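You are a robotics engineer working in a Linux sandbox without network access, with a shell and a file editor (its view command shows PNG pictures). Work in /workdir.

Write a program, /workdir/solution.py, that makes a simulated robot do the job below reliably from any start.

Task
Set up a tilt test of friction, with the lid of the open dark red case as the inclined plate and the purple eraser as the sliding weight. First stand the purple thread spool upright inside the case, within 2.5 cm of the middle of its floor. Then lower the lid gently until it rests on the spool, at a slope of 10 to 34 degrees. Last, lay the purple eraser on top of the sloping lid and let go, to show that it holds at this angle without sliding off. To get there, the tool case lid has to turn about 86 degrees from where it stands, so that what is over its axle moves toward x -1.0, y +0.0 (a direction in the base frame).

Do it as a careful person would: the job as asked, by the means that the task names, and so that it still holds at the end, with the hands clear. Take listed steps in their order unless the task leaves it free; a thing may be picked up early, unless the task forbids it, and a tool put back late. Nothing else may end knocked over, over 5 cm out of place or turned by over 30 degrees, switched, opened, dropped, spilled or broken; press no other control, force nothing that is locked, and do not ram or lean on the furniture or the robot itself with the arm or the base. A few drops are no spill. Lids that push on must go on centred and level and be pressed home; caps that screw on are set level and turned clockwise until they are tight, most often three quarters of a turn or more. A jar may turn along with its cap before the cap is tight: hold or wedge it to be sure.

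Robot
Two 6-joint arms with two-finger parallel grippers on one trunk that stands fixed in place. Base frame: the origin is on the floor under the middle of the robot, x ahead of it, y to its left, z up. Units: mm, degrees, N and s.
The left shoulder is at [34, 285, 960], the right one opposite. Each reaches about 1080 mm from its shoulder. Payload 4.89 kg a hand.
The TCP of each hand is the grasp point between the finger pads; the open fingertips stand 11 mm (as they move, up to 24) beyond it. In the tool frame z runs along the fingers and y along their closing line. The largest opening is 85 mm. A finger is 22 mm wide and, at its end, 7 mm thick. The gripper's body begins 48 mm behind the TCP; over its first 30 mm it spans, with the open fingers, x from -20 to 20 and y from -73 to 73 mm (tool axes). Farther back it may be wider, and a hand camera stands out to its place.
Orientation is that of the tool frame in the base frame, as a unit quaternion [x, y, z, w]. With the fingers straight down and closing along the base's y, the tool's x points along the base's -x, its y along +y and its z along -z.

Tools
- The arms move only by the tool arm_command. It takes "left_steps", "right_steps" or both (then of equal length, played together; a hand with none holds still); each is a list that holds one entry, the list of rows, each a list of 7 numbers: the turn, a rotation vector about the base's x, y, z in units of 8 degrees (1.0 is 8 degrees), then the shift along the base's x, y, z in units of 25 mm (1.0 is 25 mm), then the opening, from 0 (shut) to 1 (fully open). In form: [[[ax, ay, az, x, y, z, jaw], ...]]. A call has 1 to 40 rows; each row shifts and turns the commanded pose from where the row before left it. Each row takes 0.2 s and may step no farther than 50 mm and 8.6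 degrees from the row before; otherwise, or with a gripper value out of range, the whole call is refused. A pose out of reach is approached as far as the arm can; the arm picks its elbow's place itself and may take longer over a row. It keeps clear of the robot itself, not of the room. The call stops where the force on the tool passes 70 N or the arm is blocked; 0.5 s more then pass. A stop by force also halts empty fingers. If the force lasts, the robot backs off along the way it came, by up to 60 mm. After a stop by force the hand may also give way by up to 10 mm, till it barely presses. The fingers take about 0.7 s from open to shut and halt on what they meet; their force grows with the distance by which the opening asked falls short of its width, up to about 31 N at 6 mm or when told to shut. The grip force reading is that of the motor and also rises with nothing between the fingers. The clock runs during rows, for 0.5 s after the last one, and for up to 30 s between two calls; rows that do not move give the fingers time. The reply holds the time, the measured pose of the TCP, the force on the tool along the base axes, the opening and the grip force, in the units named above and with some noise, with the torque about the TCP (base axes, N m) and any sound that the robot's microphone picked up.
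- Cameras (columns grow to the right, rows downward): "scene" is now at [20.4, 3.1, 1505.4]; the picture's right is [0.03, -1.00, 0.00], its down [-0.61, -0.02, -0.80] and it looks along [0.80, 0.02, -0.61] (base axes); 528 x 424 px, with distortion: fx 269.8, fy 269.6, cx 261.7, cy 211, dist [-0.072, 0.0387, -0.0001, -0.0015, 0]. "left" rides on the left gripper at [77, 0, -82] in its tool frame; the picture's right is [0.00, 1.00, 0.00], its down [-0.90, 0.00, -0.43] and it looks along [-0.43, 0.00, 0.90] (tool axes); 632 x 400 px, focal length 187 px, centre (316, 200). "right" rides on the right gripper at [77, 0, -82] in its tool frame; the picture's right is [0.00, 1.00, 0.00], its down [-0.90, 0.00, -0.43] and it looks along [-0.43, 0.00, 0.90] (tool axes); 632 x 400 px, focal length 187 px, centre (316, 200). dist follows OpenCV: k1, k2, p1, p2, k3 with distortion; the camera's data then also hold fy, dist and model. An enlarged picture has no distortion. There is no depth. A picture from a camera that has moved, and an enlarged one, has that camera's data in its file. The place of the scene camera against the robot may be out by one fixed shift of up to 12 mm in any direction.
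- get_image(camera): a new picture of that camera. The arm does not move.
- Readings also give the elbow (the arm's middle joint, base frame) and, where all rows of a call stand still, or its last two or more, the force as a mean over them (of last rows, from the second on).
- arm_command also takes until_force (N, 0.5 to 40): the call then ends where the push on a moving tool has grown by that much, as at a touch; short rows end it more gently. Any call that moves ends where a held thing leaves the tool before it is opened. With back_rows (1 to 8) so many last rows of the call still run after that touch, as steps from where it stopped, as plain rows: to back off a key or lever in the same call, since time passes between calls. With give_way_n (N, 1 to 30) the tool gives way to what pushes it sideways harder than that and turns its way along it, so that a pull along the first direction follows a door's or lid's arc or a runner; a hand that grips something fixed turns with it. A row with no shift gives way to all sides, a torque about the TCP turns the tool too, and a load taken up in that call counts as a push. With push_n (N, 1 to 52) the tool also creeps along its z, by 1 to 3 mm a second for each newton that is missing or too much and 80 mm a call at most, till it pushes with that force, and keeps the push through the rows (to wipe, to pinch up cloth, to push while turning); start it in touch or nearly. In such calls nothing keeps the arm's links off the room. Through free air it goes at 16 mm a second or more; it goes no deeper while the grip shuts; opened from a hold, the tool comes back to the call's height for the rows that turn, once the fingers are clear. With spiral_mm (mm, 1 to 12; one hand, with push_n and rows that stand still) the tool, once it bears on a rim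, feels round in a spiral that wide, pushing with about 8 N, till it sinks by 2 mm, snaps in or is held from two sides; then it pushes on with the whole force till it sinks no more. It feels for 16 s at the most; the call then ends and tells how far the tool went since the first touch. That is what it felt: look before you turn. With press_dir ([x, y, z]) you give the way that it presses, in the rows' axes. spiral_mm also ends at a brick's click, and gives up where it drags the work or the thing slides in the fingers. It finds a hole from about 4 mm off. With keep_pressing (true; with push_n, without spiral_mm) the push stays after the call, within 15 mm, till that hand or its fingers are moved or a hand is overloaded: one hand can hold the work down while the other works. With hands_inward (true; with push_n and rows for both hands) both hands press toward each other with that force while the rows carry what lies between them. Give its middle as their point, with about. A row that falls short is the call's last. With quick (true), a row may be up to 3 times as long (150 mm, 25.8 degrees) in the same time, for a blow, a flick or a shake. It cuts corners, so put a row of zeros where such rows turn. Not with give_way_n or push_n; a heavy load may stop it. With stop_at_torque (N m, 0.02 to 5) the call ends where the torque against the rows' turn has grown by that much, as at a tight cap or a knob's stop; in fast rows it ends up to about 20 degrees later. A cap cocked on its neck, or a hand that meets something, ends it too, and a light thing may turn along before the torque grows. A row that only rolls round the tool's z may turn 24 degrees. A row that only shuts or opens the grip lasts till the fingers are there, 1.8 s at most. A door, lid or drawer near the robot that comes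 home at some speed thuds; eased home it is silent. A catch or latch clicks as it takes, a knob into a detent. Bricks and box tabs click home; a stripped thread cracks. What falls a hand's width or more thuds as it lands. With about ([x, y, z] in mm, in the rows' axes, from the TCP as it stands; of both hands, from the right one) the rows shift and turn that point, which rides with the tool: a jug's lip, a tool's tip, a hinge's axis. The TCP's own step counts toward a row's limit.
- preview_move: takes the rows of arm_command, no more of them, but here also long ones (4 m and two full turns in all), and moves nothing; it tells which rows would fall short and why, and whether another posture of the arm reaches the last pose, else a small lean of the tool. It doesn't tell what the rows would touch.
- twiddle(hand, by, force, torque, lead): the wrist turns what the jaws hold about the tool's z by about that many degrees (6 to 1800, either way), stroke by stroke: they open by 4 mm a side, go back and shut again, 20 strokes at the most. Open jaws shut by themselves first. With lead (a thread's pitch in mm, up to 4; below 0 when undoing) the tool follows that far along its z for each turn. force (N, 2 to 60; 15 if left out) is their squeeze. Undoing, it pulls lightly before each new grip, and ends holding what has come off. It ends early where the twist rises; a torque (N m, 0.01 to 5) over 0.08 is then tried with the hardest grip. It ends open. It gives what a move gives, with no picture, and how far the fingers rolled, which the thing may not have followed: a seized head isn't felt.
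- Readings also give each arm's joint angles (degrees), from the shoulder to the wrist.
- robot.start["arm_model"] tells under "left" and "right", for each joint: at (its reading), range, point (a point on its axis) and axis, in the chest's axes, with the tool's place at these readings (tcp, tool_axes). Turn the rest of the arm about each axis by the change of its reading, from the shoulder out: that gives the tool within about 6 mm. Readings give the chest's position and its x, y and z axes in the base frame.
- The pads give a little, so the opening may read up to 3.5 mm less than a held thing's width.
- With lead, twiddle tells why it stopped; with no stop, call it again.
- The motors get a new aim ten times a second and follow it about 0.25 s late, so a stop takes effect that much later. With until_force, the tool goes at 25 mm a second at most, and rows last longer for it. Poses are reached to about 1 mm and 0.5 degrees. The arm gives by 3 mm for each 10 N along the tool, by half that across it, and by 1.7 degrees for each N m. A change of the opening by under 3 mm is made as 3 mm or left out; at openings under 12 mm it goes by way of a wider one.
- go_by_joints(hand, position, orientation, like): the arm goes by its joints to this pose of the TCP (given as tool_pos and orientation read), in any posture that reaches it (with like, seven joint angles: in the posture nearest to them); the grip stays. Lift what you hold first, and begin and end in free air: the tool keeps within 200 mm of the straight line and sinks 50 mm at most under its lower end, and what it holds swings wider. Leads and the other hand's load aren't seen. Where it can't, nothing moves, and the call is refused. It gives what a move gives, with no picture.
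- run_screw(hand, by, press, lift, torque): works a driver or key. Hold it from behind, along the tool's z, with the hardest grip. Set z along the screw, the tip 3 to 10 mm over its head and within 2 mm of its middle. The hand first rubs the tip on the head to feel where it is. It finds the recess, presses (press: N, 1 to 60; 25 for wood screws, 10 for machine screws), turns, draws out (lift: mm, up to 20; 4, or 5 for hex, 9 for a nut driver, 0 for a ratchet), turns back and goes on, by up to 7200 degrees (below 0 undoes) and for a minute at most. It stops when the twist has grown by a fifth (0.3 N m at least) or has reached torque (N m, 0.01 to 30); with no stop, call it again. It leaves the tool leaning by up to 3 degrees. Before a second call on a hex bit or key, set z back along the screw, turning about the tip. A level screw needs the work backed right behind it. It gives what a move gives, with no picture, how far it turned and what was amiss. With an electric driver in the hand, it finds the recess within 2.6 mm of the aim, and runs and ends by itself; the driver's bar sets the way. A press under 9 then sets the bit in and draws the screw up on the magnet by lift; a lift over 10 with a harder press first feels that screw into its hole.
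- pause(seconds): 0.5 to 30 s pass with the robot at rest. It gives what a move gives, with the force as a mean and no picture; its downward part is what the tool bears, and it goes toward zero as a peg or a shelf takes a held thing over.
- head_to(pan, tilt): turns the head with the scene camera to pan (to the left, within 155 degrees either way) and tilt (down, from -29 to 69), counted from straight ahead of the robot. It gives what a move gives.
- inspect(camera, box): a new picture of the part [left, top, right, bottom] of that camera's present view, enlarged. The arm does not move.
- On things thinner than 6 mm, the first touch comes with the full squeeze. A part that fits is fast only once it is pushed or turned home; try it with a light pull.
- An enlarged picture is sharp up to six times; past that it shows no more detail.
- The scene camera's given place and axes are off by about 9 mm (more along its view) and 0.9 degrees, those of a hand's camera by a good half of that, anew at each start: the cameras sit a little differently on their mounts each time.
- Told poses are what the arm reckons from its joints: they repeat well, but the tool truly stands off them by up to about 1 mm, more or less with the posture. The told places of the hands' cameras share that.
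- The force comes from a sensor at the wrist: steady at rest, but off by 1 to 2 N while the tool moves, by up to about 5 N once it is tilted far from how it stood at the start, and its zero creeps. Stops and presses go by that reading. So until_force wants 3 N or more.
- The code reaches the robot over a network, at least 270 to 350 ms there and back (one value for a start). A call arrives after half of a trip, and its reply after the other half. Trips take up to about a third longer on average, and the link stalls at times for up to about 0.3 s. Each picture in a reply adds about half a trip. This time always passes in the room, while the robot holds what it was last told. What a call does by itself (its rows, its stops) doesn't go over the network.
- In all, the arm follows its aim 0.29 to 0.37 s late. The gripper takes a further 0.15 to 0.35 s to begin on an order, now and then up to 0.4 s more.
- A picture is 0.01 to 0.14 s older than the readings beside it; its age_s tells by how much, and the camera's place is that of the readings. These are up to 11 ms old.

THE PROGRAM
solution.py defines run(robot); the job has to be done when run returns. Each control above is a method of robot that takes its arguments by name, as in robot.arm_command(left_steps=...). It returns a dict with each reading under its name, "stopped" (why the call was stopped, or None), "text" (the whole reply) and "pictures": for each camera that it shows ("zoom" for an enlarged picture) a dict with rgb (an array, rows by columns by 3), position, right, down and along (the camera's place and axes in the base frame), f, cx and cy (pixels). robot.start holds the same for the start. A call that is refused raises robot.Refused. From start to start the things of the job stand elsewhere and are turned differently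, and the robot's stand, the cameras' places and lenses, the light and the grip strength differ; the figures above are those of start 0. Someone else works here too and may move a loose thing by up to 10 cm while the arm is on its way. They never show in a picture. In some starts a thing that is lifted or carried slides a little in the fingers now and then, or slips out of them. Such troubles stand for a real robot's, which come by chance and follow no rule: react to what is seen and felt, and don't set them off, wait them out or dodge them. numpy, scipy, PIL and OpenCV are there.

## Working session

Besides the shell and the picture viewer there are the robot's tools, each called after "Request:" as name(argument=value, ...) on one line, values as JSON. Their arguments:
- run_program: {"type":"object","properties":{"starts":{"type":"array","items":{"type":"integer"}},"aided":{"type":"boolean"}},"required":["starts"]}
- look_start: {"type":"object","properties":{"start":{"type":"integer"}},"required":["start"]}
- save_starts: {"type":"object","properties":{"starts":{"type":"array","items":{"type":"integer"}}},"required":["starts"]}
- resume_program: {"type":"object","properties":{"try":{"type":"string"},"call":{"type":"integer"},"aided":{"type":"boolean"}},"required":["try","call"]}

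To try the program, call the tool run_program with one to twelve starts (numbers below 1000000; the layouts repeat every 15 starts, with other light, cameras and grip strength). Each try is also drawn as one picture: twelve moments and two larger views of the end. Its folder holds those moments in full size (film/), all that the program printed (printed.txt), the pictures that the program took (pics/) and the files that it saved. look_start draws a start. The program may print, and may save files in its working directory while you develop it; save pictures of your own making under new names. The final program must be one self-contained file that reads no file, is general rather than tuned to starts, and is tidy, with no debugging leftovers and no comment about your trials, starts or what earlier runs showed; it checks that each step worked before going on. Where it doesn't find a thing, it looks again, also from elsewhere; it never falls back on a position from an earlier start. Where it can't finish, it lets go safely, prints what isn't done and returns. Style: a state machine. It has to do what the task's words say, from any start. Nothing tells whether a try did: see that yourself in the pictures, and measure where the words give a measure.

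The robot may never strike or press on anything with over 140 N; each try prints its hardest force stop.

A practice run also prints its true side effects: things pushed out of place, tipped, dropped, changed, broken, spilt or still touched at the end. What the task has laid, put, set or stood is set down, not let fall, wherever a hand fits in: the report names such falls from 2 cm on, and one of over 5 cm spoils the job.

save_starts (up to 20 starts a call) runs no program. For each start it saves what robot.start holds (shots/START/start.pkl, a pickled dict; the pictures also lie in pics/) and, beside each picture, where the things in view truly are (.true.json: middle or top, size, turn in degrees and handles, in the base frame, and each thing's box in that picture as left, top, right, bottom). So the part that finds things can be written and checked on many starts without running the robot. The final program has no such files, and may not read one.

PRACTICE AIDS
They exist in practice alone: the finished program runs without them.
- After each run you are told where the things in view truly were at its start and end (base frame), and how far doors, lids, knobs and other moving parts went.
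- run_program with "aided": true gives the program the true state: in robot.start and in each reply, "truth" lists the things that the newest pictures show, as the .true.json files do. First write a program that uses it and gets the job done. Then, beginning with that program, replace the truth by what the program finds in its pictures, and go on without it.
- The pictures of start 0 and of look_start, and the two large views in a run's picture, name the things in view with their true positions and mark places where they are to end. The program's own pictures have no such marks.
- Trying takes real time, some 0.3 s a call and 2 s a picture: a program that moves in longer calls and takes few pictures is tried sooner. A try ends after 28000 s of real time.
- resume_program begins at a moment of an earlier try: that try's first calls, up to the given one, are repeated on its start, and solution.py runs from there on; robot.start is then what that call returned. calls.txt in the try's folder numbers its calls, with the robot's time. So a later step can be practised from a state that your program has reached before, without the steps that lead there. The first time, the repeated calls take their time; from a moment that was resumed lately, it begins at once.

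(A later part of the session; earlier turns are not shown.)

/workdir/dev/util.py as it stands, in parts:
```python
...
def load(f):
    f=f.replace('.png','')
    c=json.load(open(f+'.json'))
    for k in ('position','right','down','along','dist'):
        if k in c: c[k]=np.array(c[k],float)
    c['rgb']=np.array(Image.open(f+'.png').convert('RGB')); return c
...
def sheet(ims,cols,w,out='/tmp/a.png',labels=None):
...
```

Request:
run_program(starts=[105,106,107,108,109,110,111,112,113,114,115,116], aided=false)

```text
start 105: the program ran to its end; ended at 151 s after 76 calls; force stops 0; side effects: none; picture: runs/019_start105/film.png
truly, at the start (base frame, mm): thread spool middle [650.0, -307.0, 781.0], turned -127.0 degrees; tool case top [828.0, -51.0, 763.0], turned -90.0 degrees; tool case lid middle [954.0, -51.0, 864.0], turned to 108.0 degrees (shut 0.0, open 108.0); eraser middle [642.0, 216.0, 766.0], turned 123.0 degrees
truly, at the end (base frame, mm): thread spool middle [837.0, -64.0, 784.0], turned -127.0 degrees; tool case top [828.0, -51.0, 763.0], turned -90.0 degrees; tool case lid middle [830.0, -51.0, 811.0], turned to 11.7 degrees (shut 0.0, open 108.0); eraser middle [832.0, -51.0, 819.0], turned 180.0 degrees
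truly, parts that move: tool case lid turns from 0 (shut) to 108 (open) degrees: 108 at the start, 11.6 to 108 on the way, 11.7 at the end; glue gun switch turns from -12 (shut) to 12 (open) degrees: -12 at the start, -12 to -12 on the way, -12 at the end; glue gun trigger turns from 0 (shut) to 20 (open) degrees: -0 at the start, -0 to -0 on the way, -0 at the end; album cover turns from 0 (shut) to 255 (open) degrees: 24.8 at the start, 24.8 to 24.8 on the way, 24.8 at the end; striped album page turns from 0 (shut) to 255 (open) degrees: 9.2 at the start, 9.2 to 9.2 on the way, 9.2 at the end; dotted album page turns from 0 (shut) to 255 (open) degrees: 2.8 at the start, 2.8 to 2.8 on the way, 2.8 at the end; desk lamp head turns from 0 (shut) to 50 (open) degrees: 0 at the start, 0 to 0 on the way, 0 at the end
Done: the eraser holds on the lid at 12 degrees.

start 106: the program ran to its end; ended at 148 s after 80 calls; force stops 0; side effects: none; picture: runs/019_start106/film.png
truly, at the start (base frame, mm): thread spool middle [665.0, -245.0, 781.0], turned -86.0 degrees; tool case top [778.0, -1.0, 763.0], turned -90.0 degrees; tool case lid middle [904.0, -1.0, 864.0], turned to 108.0 degrees (shut 0.0, open 108.0); eraser middle [646.0, 260.0, 766.0], turned 115.0 degrees; large tulle bow middle [944.0, -425.0, 956.0], its own corners [[935.0, -483.0, 947.0], [943.0, -413.0, 978.0], [940.0, -396.0, 924.0], [950.0, -372.0, 932.0]], 33% lying open
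truly, at the end (base frame, mm): thread spool middle [787.0, -15.0, 784.0], turned -87.0 degrees; tool case top [778.0, -1.0, 763.0], turned -90.0 degrees; tool case lid middle [780.0, -1.0, 811.0], turned to 11.7 degrees (shut 0.0, open 108.0); eraser middle [784.0, 1.0, 819.0], turned -180.0 degrees; large tulle bow middle [944.0, -425.0, 956.0], its own corners [[935.0, -483.0, 947.0], [943.0, -413.0, 978.0], [940.0, -396.0, 924.0], [950.0, -372.0, 932.0]], 33% lying open; small tulle bow middle [933.0, -515.0, 969.0], its own corners [[927.0, -491.0, 995.0], [928.0, -511.0, 999.0], [924.0, -536.0, 995.0], [929.0, -480.0, 987.0]], 23% lying open
truly, parts that move: tool case lid turns from 0 (shut) to 108 (open) degrees: 108 at the start, 11.7 to 108 on the way, 11.7 at the end; glue gun switch turns from -12 (shut) to 12 (open) degrees: -12 at the start, -12 to -12 on the way, -12 at the end; glue gun trigger turns from 0 (shut) to 20 (open) degrees: -0 at the start, -0 to -0 on the way, -0 at the end; album cover turns from 0 (shut) to 255 (open) degrees: 24.8 at the start, 24.8 to 24.8 on the way, 24.8 at the end; striped album page turns from 0 (shut) to 255 (open) degrees: 9.2 at the start, 9.2 to 9.2 on the way, 9.2 at the end; flowered album page turns from 0 (shut) to 255 (open) degrees: 9.6 at the start, 9.6 to 9.6 on the way, 9.6 at the end; large tulle bow knot turns from 0 (shut) to 188 (open) degrees: 0 at the start, 0 to 0 on the way, 0 at the end; dotted album page turns from 0 (shut) to 255 (open) degrees: 2.8 at the start, 2.8 to 2.8 on the way, 2.8 at the end
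Done: the eraser holds on the lid at 12 degrees.

start 107: the program ran to its end; ended at 142 s after 76 calls; force stops 0; side effects: none; picture: runs/019_start107/film.png
truly, at the start (base frame, mm): thread spool middle [646.0, -266.0, 781.0], turned 34.0 degrees; tool case top [778.0, -1.0, 763.0], turned -90.0 degrees; tool case lid middle [904.0, -1.0, 864.0], turned to 108.0 degrees (shut 0.0, open 108.0); eraser middle [731.0, 287.0, 766.0], turned -11.0 degrees; large tulle bow middle [944.0, -425.0, 956.0], its own corners [[935.0, -483.0, 947.0], [943.0, -413.0, 978.0], [940.0, -396.0, 924.0], [950.0, -372.0, 932.0]], 33% lying open; pen middle [735.0, -82.0, 768.0], turned -92.0 degrees; eraser middle [773.0, -107.0, 769.0], turned -85.0 degrees
truly, at the end (base frame, mm): thread spool middle [787.0, -16.0, 784.0], turned 35.0 degrees; tool case lid middle [780.0, -1.0, 811.0], turned to 11.7 degrees (shut 0.0, open 108.0); eraser middle [783.0, -2.0, 819.0], turned 0.0 degrees; large tulle bow middle [944.0, -425.0, 956.0], its own corners [[935.0, -483.0, 947.0], [943.0, -413.0, 978.0], [940.0, -396.0, 924.0], [950.0, -372.0, 932.0]], 33% lying open; small tulle bow middle [933.0, -515.0, 969.0], its own corners [[927.0, -491.0, 995.0], [928.0, -511.0, 999.0], [924.0, -536.0, 995.0], [929.0, -480.0, 987.0]], 23% lying open
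truly, parts that move: tool case lid turns from 0 (shut) to 108 (open) degrees: 108 at the start, 11.5 to 108 on the way, 11.7 at the end; glue gun switch turns from -12 (shut) to 12 (open) degrees: -12 at the start, -12 to -12 on the way, -12 at the end; glue gun trigger turns from 0 (shut) to 20 (open) degrees: -0 at the start, -0 to -0 on the way, -0 at the end; album cover turns from 0 (shut) to 255 (open) degrees: 24.8 at the start, 24.8 to 24.8 on the way, 24.8 at the end; striped album page turns from 0 (shut) to 255 (open) degrees: 9.2 at the start, 9.2 to 9.2 on the way, 9.2 at the end; flowered album page turns from 0 (shut) to 255 (open) degrees: 9.6 at the start, 9.6 to 9.6 on the way, 9.6 at the end; dotted album page turns from 0 (shut) to 255 (open) degrees: 2.8 at the start, 2.8 to 2.8 on the way, 2.8 at the end; desk lamp head turns from 0 (shut) to 50 (open) degrees: 0 at the start, 0 to 0 on the way, 0 at the end
Done: the eraser holds on the lid at 12 degrees.

start 108: the program ran to its end; ended at 146 s after 76 calls; force stops 0; side effects: none; picture: runs/019_start108/film.png
truly, at the start (base frame, mm): thread spool middle [603.0, -320.0, 781.0], turned -98.0 degrees; tool case top [778.0, -51.0, 763.0], turned -90.0 degrees; tool case lid middle [904.0, -51.0, 864.0], turned to 108.0 degrees (shut 0.0, open 108.0); eraser middle [585.0, 208.0, 766.0], turned -63.0 degrees; large tulle bow middle [944.0, -475.0, 956.0], its own corners [[935.0, -533.0, 947.0], [943.0, -463.0, 978.0], [940.0, -446.0, 924.0], [950.0, -422.0, 932.0]], 33% lying open; pen middle [735.0, -132.0, 768.0], turned -92.0 degrees; eraser middle [773.0, -157.0, 769.0], turned -85.0 degrees; small tulle bow middle [933.0, -565.0, 969.0], its own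 corners [[927.0, -541.0, 995.0], [928.0, -561.0, 999.0], [924.0, -586.0, 995.0], [929.0, -530.0, 987.0]], 23% lying open
truly, at the end (base frame, mm): thread spool middle [786.0, -65.0, 784.0], turned -99.0 degrees; tool case top [778.0, -51.0, 763.0], turned -90.0 degrees; tool case lid middle [780.0, -51.0, 810.0], turned to 11.6 degrees (shut 0.0, open 108.0); eraser middle [784.0, -51.0, 818.0], turned 0.0 degrees; large tulle bow middle [944.0, -475.0, 956.0], its own corners [[935.0, -533.0, 947.0], [943.0, -463.0, 978.0], [940.0, -446.0, 924.0], [950.0, -422.0, 932.0]], 33% lying open; pen middle [735.0, -132.0, 768.0], turned -92.0 degrees; eraser middle [773.0, -157.0, 769.0], turned -85.0 degrees; small tulle bow middle [933.0, -565.0, 969.0], its own corners [[927.0, -541.0, 995.0], [928.0, -561.0, 999.0], [924.0, -586.0, 995.0], [929.0, -530.0, 987.0]], 23% lying open
truly, parts that move: tool case lid turns from 0 (shut) to 108 (open) degrees: 108 at the start, 11.6 to 108 on the way, 11.6 at the end; glue gun switch turns from -12 (shut) to 12 (open) degrees: -12 at the start, -12 to -12 on the way, -12 at the end; album cover turns from 0 (shut) to 255 (open) degrees: 24.8 at the start, 24.8 to 24.8 on the way, 24.8 at the end; striped album page turns from 0 (shut) to 255 (open) degrees: 9.2 at the start, 9.2 to 9.2 on the way, 9.2 at the end; large tulle bow knot turns from 0 (shut) to 188 (open) degrees: 0 at the start, 0 to 0 on the way, 0 at the end; dotted album page turns from 0 (shut) to 255 (open) degrees: 2.8 at the start, 2.8 to 2.8 on the way, 2.8 at the end; desk lamp head turns from 0 (shut) to 50 (open) degrees: 0 at the start, 0 to 0 on the way, 0 at the end
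Done: the eraser holds on the lid at 12 degrees.

start 109: the program ran to its end; ended at 263 s after 151 calls; force stops 0; side effects: none; picture: runs/019_start109/film.png
truly, at the start (base frame, mm): thread spool middle [622.0, -254.0, 781.0], turned -179.0 degrees; tool case top [728.0, -1.0, 763.0], turned -90.0 degrees; tool case lid middle [854.0, -1.0, 864.0], turned to 108.0 degrees (shut 0.0, open 108.0); eraser middle [545.0, 201.0, 766.0], turned 176.0 degrees; large tulle bow middle [894.0, -425.0, 956.0], its own corners [[885.0, -483.0, 947.0], [893.0, -413.0, 978.0], [890.0, -396.0, 924.0], [900.0, -372.0, 932.0]], 33% lying open; small tulle bow middle [883.0, -515.0, 969.0], its own corners [[877.0, -491.0, 995.0], [878.0, -511.0, 999.0], [874.0, -536.0, 995.0], [879.0, -480.0, 987.0]], 23% lying open; bone folder middle [758.0, 76.0, 766.0], turned -92.0 degrees; tool case middle [730.0, 0.0, 773.0], turned -90.0 degrees; eraser middle [723.0, -107.0, 769.0], turned -85.0 degrees; pen middle [685.0, -82.0, 768.0], turned -92.0 degrees; album cover middle [879.0, -470.0, 860.0], turned to 24.8 degrees (shut 0.0, open 255.0); window frame middle [804.0, 305.0, 761.0], turned -93.0 degrees
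truly, at the end (base frame, mm): thread spool middle [737.0, -14.0, 784.0], turned 171.0 degrees; tool case top [728.0, -1.0, 763.0], turned -90.0 degrees; tool case lid middle [730.0, -1.0, 811.0], turned to 11.7 degrees (shut 0.0, open 108.0); eraser middle [732.0, -1.0, 819.0], turned -180.0 degrees; large tulle bow middle [894.0, -425.0, 956.0], its own corners [[885.0, -483.0, 947.0], [893.0, -413.0, 978.0], [890.0, -396.0, 924.0], [900.0, -372.0, 932.0]], 33% lying open; small tulle bow middle [883.0, -515.0, 969.0], its own corners [[877.0, -491.0, 995.0], [878.0, -511.0, 999.0], [874.0, -536.0, 995.0], [879.0, -480.0, 987.0]], 23% lying open; album cover middle [879.0, -470.0, 860.0], turned to 24.8 degrees (shut 0.0, open 255.0); window frame middle [804.0, 305.0, 761.0], turned -93.0 degrees; powdered tag middle [788.0, 465.0, 761.0], turned -4.0 degrees; striped album page middle [910.0, -471.0, 847.0], turned to 9.2 degrees (shut 0.0, open 255.0)
truly, parts that move: tool case lid turns from 0 (shut) to 108 (open) degrees: 108 at the start, 11.6 to 108 on the way, 11.7 at the end; album cover turns from 0 (shut) to 255 (open) degrees: 24.8 at the start, 24.8 to 24.8 on the way, 24.8 at the end; striped album page turns from 0 (shut) to 255 (open) degrees: 9.2 at the start, 9.2 to 9.2 on the way, 9.2 at the end; glue gun switch turns from -12 (shut) to 12 (open) degrees: -12 at the start, -12 to -12 on the way, -12 at the end; glue gun trigger turns from 0 (shut) to 20 (open) degrees: -0 at the start, -0 to -0 on the way, -0 at the end; flowered album page turns from 0 (shut) to 255 (open) degrees: 9.6 at the start, 9.6 to 9.6 on the way, 9.6 at the end; dotted album page turns from 0 (shut) to 255 (open) degrees: 2.8 at the start, 2.8 to 2.8 on the way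, 2.8 at the end; large tulle bow knot turns from 0 (shut) to 188 (open) degrees: 0 at the start, 0 to 0 on the way, 0 at the end
Setback: the spool slipped out of the fingers; next is APPROACH.
Setback: the spool slipped out of the fingers; next is APPROACH.
Done: the eraser holds on the lid at 11 degrees.

start 110: the program ran to its end; ended at 147 s after 76 calls; force stops 0; side effects: none; picture: runs/019_start110/film.png
truly, at the start (base frame, mm): thread spool middle [610.0, -313.0, 781.0], turned -70.0 degrees; tool case top [778.0, -1.0, 763.0], turned -90.0 degrees; tool case lid middle [904.0, -1.0, 864.0], turned to 108.0 degrees (shut 0.0, open 108.0); eraser middle [626.0, 208.0, 766.0], turned -83.0 degrees
truly, at the end (base frame, mm): thread spool middle [788.0, -15.0, 784.0], turned -64.0 degrees; tool case top [778.0, -1.0, 763.0], turned -90.0 degrees; tool case lid middle [780.0, -1.0, 811.0], turned to 11.8 degrees (shut 0.0, open 108.0); eraser middle [783.0, 2.0, 819.0], turned 1.0 degrees
truly, parts that move: tool case lid turns from 0 (shut) to 108 (open) degrees: 108 at the start, 11.8 to 108 on the way, 11.8 at the end; glue gun switch turns from -12 (shut) to 12 (open) degrees: -12 at the start, -12 to -12 on the way, -12 at the end; glue gun trigger turns from 0 (shut) to 20 (open) degrees: -0 at the start, -0 to -0 on the way, -0 at the end; album cover turns from 0 (shut) to 255 (open) degrees: 24.8 at the start, 24.8 to 24.8 on the way, 24.8 at the end; striped album page turns from 0 (shut) to 255 (open) degrees: 9.2 at the start, 9.2 to 9.2 on the way, 9.2 at the end; flowered album page turns from 0 (shut) to 255 (open) degrees: 9.6 at the start, 9.6 to 9.6 on the way, 9.6 at the end; dotted album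 page turns from 0 (shut) to 255 (open) degrees: 2.8 at the start, 2.8 to 2.8 on the way, 2.8 at the end; desk lamp head turns from 0 (shut) to 50 (open) degrees: 0 at the start, 0 to 0 on the way, 0 at the end
Done: the eraser holds on the lid at 12 degrees.

start 111: the program ran to its end; ended at 165 s after 86 calls; force stops 0; side effects: none; picture: runs/019_start111/film.png
truly, at the start (base frame, mm): thread spool middle [636.0, -303.0, 781.0], turned -144.0 degrees; tool case top [778.0, -51.0, 763.0], turned -90.0 degrees; tool case lid middle [904.0, -51.0, 864.0], turned to 108.0 degrees (shut 0.0, open 108.0); eraser middle [683.0, 211.0, 766.0], turned 61.0 degrees; pen middle [735.0, -132.0, 768.0], turned -92.0 degrees; eraser middle [773.0, -157.0, 769.0], turned -85.0 degrees
truly, at the end (base frame, mm): thread spool middle [786.0, -66.0, 784.0], turned -143.0 degrees; tool case top [778.0, -51.0, 763.0], turned -90.0 degrees; tool case lid middle [780.0, -51.0, 810.0], turned to 11.6 degrees (shut 0.0, open 108.0); eraser middle [784.0, -49.0, 818.0], turned 0.0 degrees
truly, parts that move: tool case lid turns from 0 (shut) to 108 (open) degrees: 108 at the start, 11.6 to 108 on the way, 11.6 at the end; glue gun switch turns from -12 (shut) to 12 (open) degrees: -12 at the start, -12 to -12 on the way, -12 at the end; glue gun trigger turns from 0 (shut) to 20 (open) degrees: -0 at the start, -0 to -0 on the way, -0 at the end; album cover turns from 0 (shut) to 255 (open) degrees: 24.8 at the start, 24.8 to 24.8 on the way, 24.8 at the end; striped album page turns from 0 (shut) to 255 (open) degrees: 9.2 at the start, 9.2 to 9.2 on the way, 9.2 at the end; flowered album page turns from 0 (shut) to 255 (open) degrees: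 9.6 at the start, 9.6 to 9.6 on the way, 9.6 at the end; dotted album page turns from 0 (shut) to 255 (open) degrees: 2.8 at the start, 2.8 to 2.8 on the way, 2.8 at the end; desk lamp head turns from 0 (shut) to 50 (open) degrees: 0 at the start, 0 to 0 on the way, 0 at the end
Setback: the eraser wasn't caught; next is APPROACH.
Done: the eraser holds on the lid at 12 degrees.

start 112: the program ran to its end; ended at 155 s after 81 calls; force stops 0; side effects: none; picture: runs/019_start112/film.png
truly, at the start (base frame, mm): thread spool middle [671.0, -242.0, 781.0], turned 49.0 degrees; tool case top [728.0, -1.0, 763.0], turned -90.0 degrees; tool case lid middle [854.0, -1.0, 864.0], turned to 108.0 degrees (shut 0.0, open 108.0); eraser middle [570.0, 300.0, 766.0], turned 106.0 degrees
truly, at the end (base frame, mm): thread spool middle [737.0, -15.0, 784.0], turned 40.0 degrees; tool case top [728.0, -1.0, 763.0], turned -90.0 degrees; tool case lid middle [730.0, -1.0, 811.0], turned to 11.7 degrees (shut 0.0, open 108.0); eraser middle [732.0, 0.0, 819.0], turned 180.0 degrees
truly, parts that move: tool case lid turns from 0 (shut) to 108 (open) degrees: 108 at the start, 11.7 to 108 on the way, 11.7 at the end; glue gun switch turns from -12 (shut) to 12 (open) degrees: -12 at the start, -12 to -12 on the way, -12 at the end; album cover turns from 0 (shut) to 255 (open) degrees: 24.8 at the start, 24.8 to 24.8 on the way, 24.8 at the end; striped album page turns from 0 (shut) to 255 (open) degrees: 9.2 at the start, 9.2 to 9.2 on the way, 9.2 at the end; flowered album page turns from 0 (shut) to 255 (open) degrees: 9.6 at the start, 9.6 to 9.6 on the way, 9.6 at the end; dotted album page turns from 0 (shut) to 255 (open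) degrees: 2.8 at the start, 2.8 to 2.8 on the way, 2.8 at the end; desk lamp head turns from 0 (shut) to 50 (open) degrees: 0 at the start, 0 to 0 on the way, 0 at the end
Done: the eraser holds on the lid at 12 degrees.

start 113: the program ran to its end; ended at 162 s after 87 calls; force stops 0; side effects: none; picture: runs/019_start113/film.png
truly, at the start (base frame, mm): thread spool middle [651.0, -352.0, 781.0], turned -173.0 degrees; tool case top [778.0, -1.0, 763.0], turned -90.0 degrees; tool case lid middle [904.0, -1.0, 864.0], turned to 108.0 degrees (shut 0.0, open 108.0); eraser middle [665.0, 279.0, 766.0], turned -77.0 degrees; large tulle bow middle [944.0, -425.0, 956.0], its own corners [[935.0, -483.0, 947.0], [943.0, -413.0, 978.0], [940.0, -396.0, 924.0], [950.0, -372.0, 932.0]], 33% lying open
truly, at the end (base frame, mm): thread spool middle [787.0, -15.0, 784.0], turned -171.0 degrees; tool case top [778.0, -1.0, 763.0], turned -90.0 degrees; tool case lid middle [780.0, -1.0, 811.0], turned to 11.7 degrees (shut 0.0, open 108.0); eraser middle [784.0, 0.0, 819.0], turned 0.0 degrees; large tulle bow middle [944.0, -425.0, 956.0], its own corners [[935.0, -483.0, 947.0], [943.0, -413.0, 978.0], [940.0, -396.0, 924.0], [950.0, -372.0, 932.0]], 33% lying open; small tulle bow middle [933.0, -515.0, 969.0], its own corners [[927.0, -491.0, 995.0], [928.0, -511.0, 999.0], [924.0, -536.0, 995.0], [929.0, -480.0, 987.0]], 23% lying open
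truly, parts that move: tool case lid turns from 0 (shut) to 108 (open) degrees: 108 at the start, 11.7 to 108 on the way, 11.7 at the end; glue gun switch turns from -12 (shut) to 12 (open) degrees: -12 at the start, -12 to -12 on the way, -12 at the end; glue gun trigger turns from 0 (shut) to 20 (open) degrees: -0 at the start, -0 to -0 on the way, -0 at the end; album cover turns from 0 (shut) to 255 (open) degrees: 24.8 at the start, 24.8 to 24.8 on the way, 24.8 at the end; striped album page turns from 0 (shut) to 255 (open) degrees: 9.2 at the start, 9.2 to 9.2 on the way, 9.2 at the end; large tulle bow knot turns from 0 (shut) to 188 (open) degrees: 0 at the start, 0 to 0 on the way, 0 at the end; flowered album page turns from 0 (shut) to 255 (open) degrees: 9.6 at the start, 9.6 to 9.6 on the way, 9.6 at the end; dotted album page turns from 0 (shut) to 255 (open) degrees: 2.8 at the start, 2.8 to 2.8 on the way, 2.8 at the end
Setback: the eraser slipped out of the fingers; next is APPROACH.
Done: the eraser holds on the lid at 12 degrees.

start 114: the program ran to its end; ended at 144 s after 76 calls; force stops 0; side effects: none; picture: runs/019_start114/film.png
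truly, at the start (base frame, mm): thread spool middle [757.0, -312.0, 781.0], turned -170.0 degrees; tool case top [828.0, -1.0, 763.0], turned -90.0 degrees; tool case lid middle [954.0, -1.0, 864.0], turned to 108.0 degrees (shut 0.0, open 108.0); eraser middle [799.0, 287.0, 766.0], turned -151.0 degrees
truly, at the end (base frame, mm): thread spool middle [837.0, -15.0, 784.0], turned -170.0 degrees; tool case top [828.0, -1.0, 763.0], turned -90.0 degrees; tool case lid middle [830.0, -1.0, 811.0], turned to 11.7 degrees (shut 0.0, open 108.0); eraser middle [833.0, -1.0, 819.0], turned 180.0 degrees
truly, parts that move: tool case lid turns from 0 (shut) to 108 (open) degrees: 108 at the start, 11.7 to 108 on the way, 11.7 at the end; glue gun switch turns from -12 (shut) to 12 (open) degrees: -12 at the start, -12 to -12 on the way, -12 at the end; album cover turns from 0 (shut) to 255 (open) degrees: 24.8 at the start, 24.8 to 24.8 on the way, 24.8 at the end; striped album page turns from 0 (shut) to 255 (open) degrees: 9.2 at the start, 9.2 to 9.2 on the way, 9.2 at the end; flowered album page turns from 0 (shut) to 255 (open) degrees: 9.6 at the start, 9.6 to 9.6 on the way, 9.6 at the end; dotted album page turns from 0 (shut) to 255 (open) degrees: 2.8 at the start, 2.8 to 2.8 on the way, 2.8 at the end; desk lamp head turns from 0 (shut) to 50 (open) degrees: 0 at the start, 0 to 0 on the way, 0 at the end; punch lever turns from 0 (shut) to 32 (open) degrees: -0 at the start, -0 to -0 on the way, -0 at the end
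Done: the eraser holds on the lid at 12 degrees.

start 115: the program ran to its end; ended at 148 s after 76 calls; force stops 0; side effects: none; picture: runs/019_start115/film.png
truly, at the start (base frame, mm): thread spool middle [689.0, -265.0, 781.0], turned 82.0 degrees; tool case top [828.0, -1.0, 763.0], turned -90.0 degrees; tool case lid middle [954.0, -1.0, 864.0], turned to 108.0 degrees (shut 0.0, open 108.0); eraser middle [681.0, 162.0, 766.0], turned -127.0 degrees
truly, at the end (base frame, mm): thread spool middle [838.0, -15.0, 784.0], turned 81.0 degrees; tool case top [828.0, -1.0, 763.0], turned -90.0 degrees; tool case lid middle [830.0, -1.0, 811.0], turned to 11.9 degrees (shut 0.0, open 108.0); eraser middle [834.0, 0.0, 819.0], turned 180.0 degrees
truly, parts that move: tool case lid turns from 0 (shut) to 108 (open) degrees: 108 at the start, 11.8 to 108 on the way, 11.9 at the end; glue gun switch turns from -12 (shut) to 12 (open) degrees: -12 at the start, -12 to -12 on the way, -12 at the end; album cover turns from 0 (shut) to 255 (open) degrees: 24.8 at the start, 24.8 to 24.8 on the way, 24.8 at the end; striped album page turns from 0 (shut) to 255 (open) degrees: 9.2 at the start, 9.2 to 9.2 on the way, 9.2 at the end; flowered album page turns from 0 (shut) to 255 (open) degrees: 9.6 at the start, 9.6 to 9.6 on the way, 9.6 at the end; dotted album page turns from 0 (shut) to 255 (open) degrees: 2.8 at the start, 2.8 to 2.8 on the way, 2.8 at the end; desk lamp head turns from 0 (shut) to 50 (open) degrees: 0 at the start, 0 to 0 on the way, 0 at the end
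Done: the eraser holds on the lid at 12 degrees.

start 116: the program ran to its end; ended at 141 s after 73 calls; force stops 0; side effects: none; picture: runs/019_start116/film.png
truly, at the start (base frame, mm): thread spool middle [567.0, -258.0, 781.0], turned 85.0 degrees; tool case top [728.0, -1.0, 763.0], turned -90.0 degrees; tool case lid middle [854.0, -1.0, 864.0], turned to 108.0 degrees (shut 0.0, open 108.0); eraser middle [630.0, 212.0, 766.0], turned -173.0 degrees; pen middle [685.0, -82.0, 768.0], turned -92.0 degrees; bone folder middle [758.0, 76.0, 766.0], turned -92.0 degrees; eraser middle [723.0, -107.0, 769.0], turned -85.0 degrees; tool case middle [730.0, 0.0, 773.0], turned -90.0 degrees
truly, at the end (base frame, mm): thread spool middle [736.0, -15.0, 784.0], turned 84.0 degrees; tool case top [728.0, -1.0, 763.0], turned -90.0 degrees; tool case lid middle [730.0, -1.0, 810.0], turned to 11.5 degrees (shut 0.0, open 108.0); eraser middle [734.0, 1.0, 818.0], turned -180.0 degrees; large tulle bow middle [894.0, -425.0, 956.0], its own corners [[885.0, -483.0, 947.0], [893.0, -413.0, 978.0], [890.0, -396.0, 924.0], [900.0, -372.0, 932.0]], 33% lying open; small tulle bow middle [883.0, -515.0, 969.0], its own corners [[877.0, -491.0, 995.0], [878.0, -511.0, 999.0], [874.0, -536.0, 995.0], [879.0, -480.0, 987.0]], 23% lying open
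truly, parts that move: tool case lid turns from 0 (shut) to 108 (open) degrees: 108 at the start, 11.4 to 108 on the way, 11.5 at the end; glue gun switch turns from -12 (shut) to 12 (open) degrees: -12 at the start, -12 to -12 on the way, -12 at the end; album cover turns from 0 (shut) to 255 (open) degrees: 24.8 at the start, 24.8 to 24.8 on the way, 24.8 at the end; striped album page turns from 0 (shut) to 255 (open) degrees: 9.2 at the start, 9.2 to 9.2 on the way, 9.2 at the end; flowered album page turns from 0 (shut) to 255 (open) degrees: 9.6 at the start, 9.6 to 9.6 on the way, 9.6 at the end; large tulle bow knot turns from 0 (shut) to 188 (open) degrees: 0 at the start, 0 to 0 on the way, 0 at the end; dotted album page turns from 0 (shut) to 255 (open) degrees: 2.8 at the start, 2.8 to 2.8 on the way, 2.8 at the end; desk lamp head turns from 0 (shut) to 50 (open) degrees: 0 at the start, 0 to 0 on the way, 0 at the end
Done: the eraser holds on the lid at 11 degrees.
```

```bash
cd /workdir/dev; cp ../solution.py solution_v2.txt; cat > ends.py <<'F'
from util import *
I=[];N=[]
for d in sorted(glob.glob('/workdir/runs/%s_*'%sys.argv[1])):
    z=sorted(glob.glob(d+'/pics/*_zoom.png')); I.append((255*(load(z[-2])['rgb']/255.)**.7).astype('uint8')); I.append(load(z[-1])['rgb'][60:-60]); N+=[d.split('start')[-1]]*2
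sheet(I,6,230,labels=N)
F
python ends.py 019; python -c "
from util import *
I=[];N=[]
for s,a,b in ((109,7,31),(111,19,25)):
    z=sorted(glob.glob('/workdir/runs/019_start%d/pics/*_zoom.png'%s))[a:b]; I+=[(255*(load(f)['rgb']/255.)**.7).astype('uint8') for f in z]; N+=['%d '%s+f[-12:-9] for f in z]
sheet(I,6,230,out='/tmp/b.png',labels=N)"
```

```text
(no output)
```

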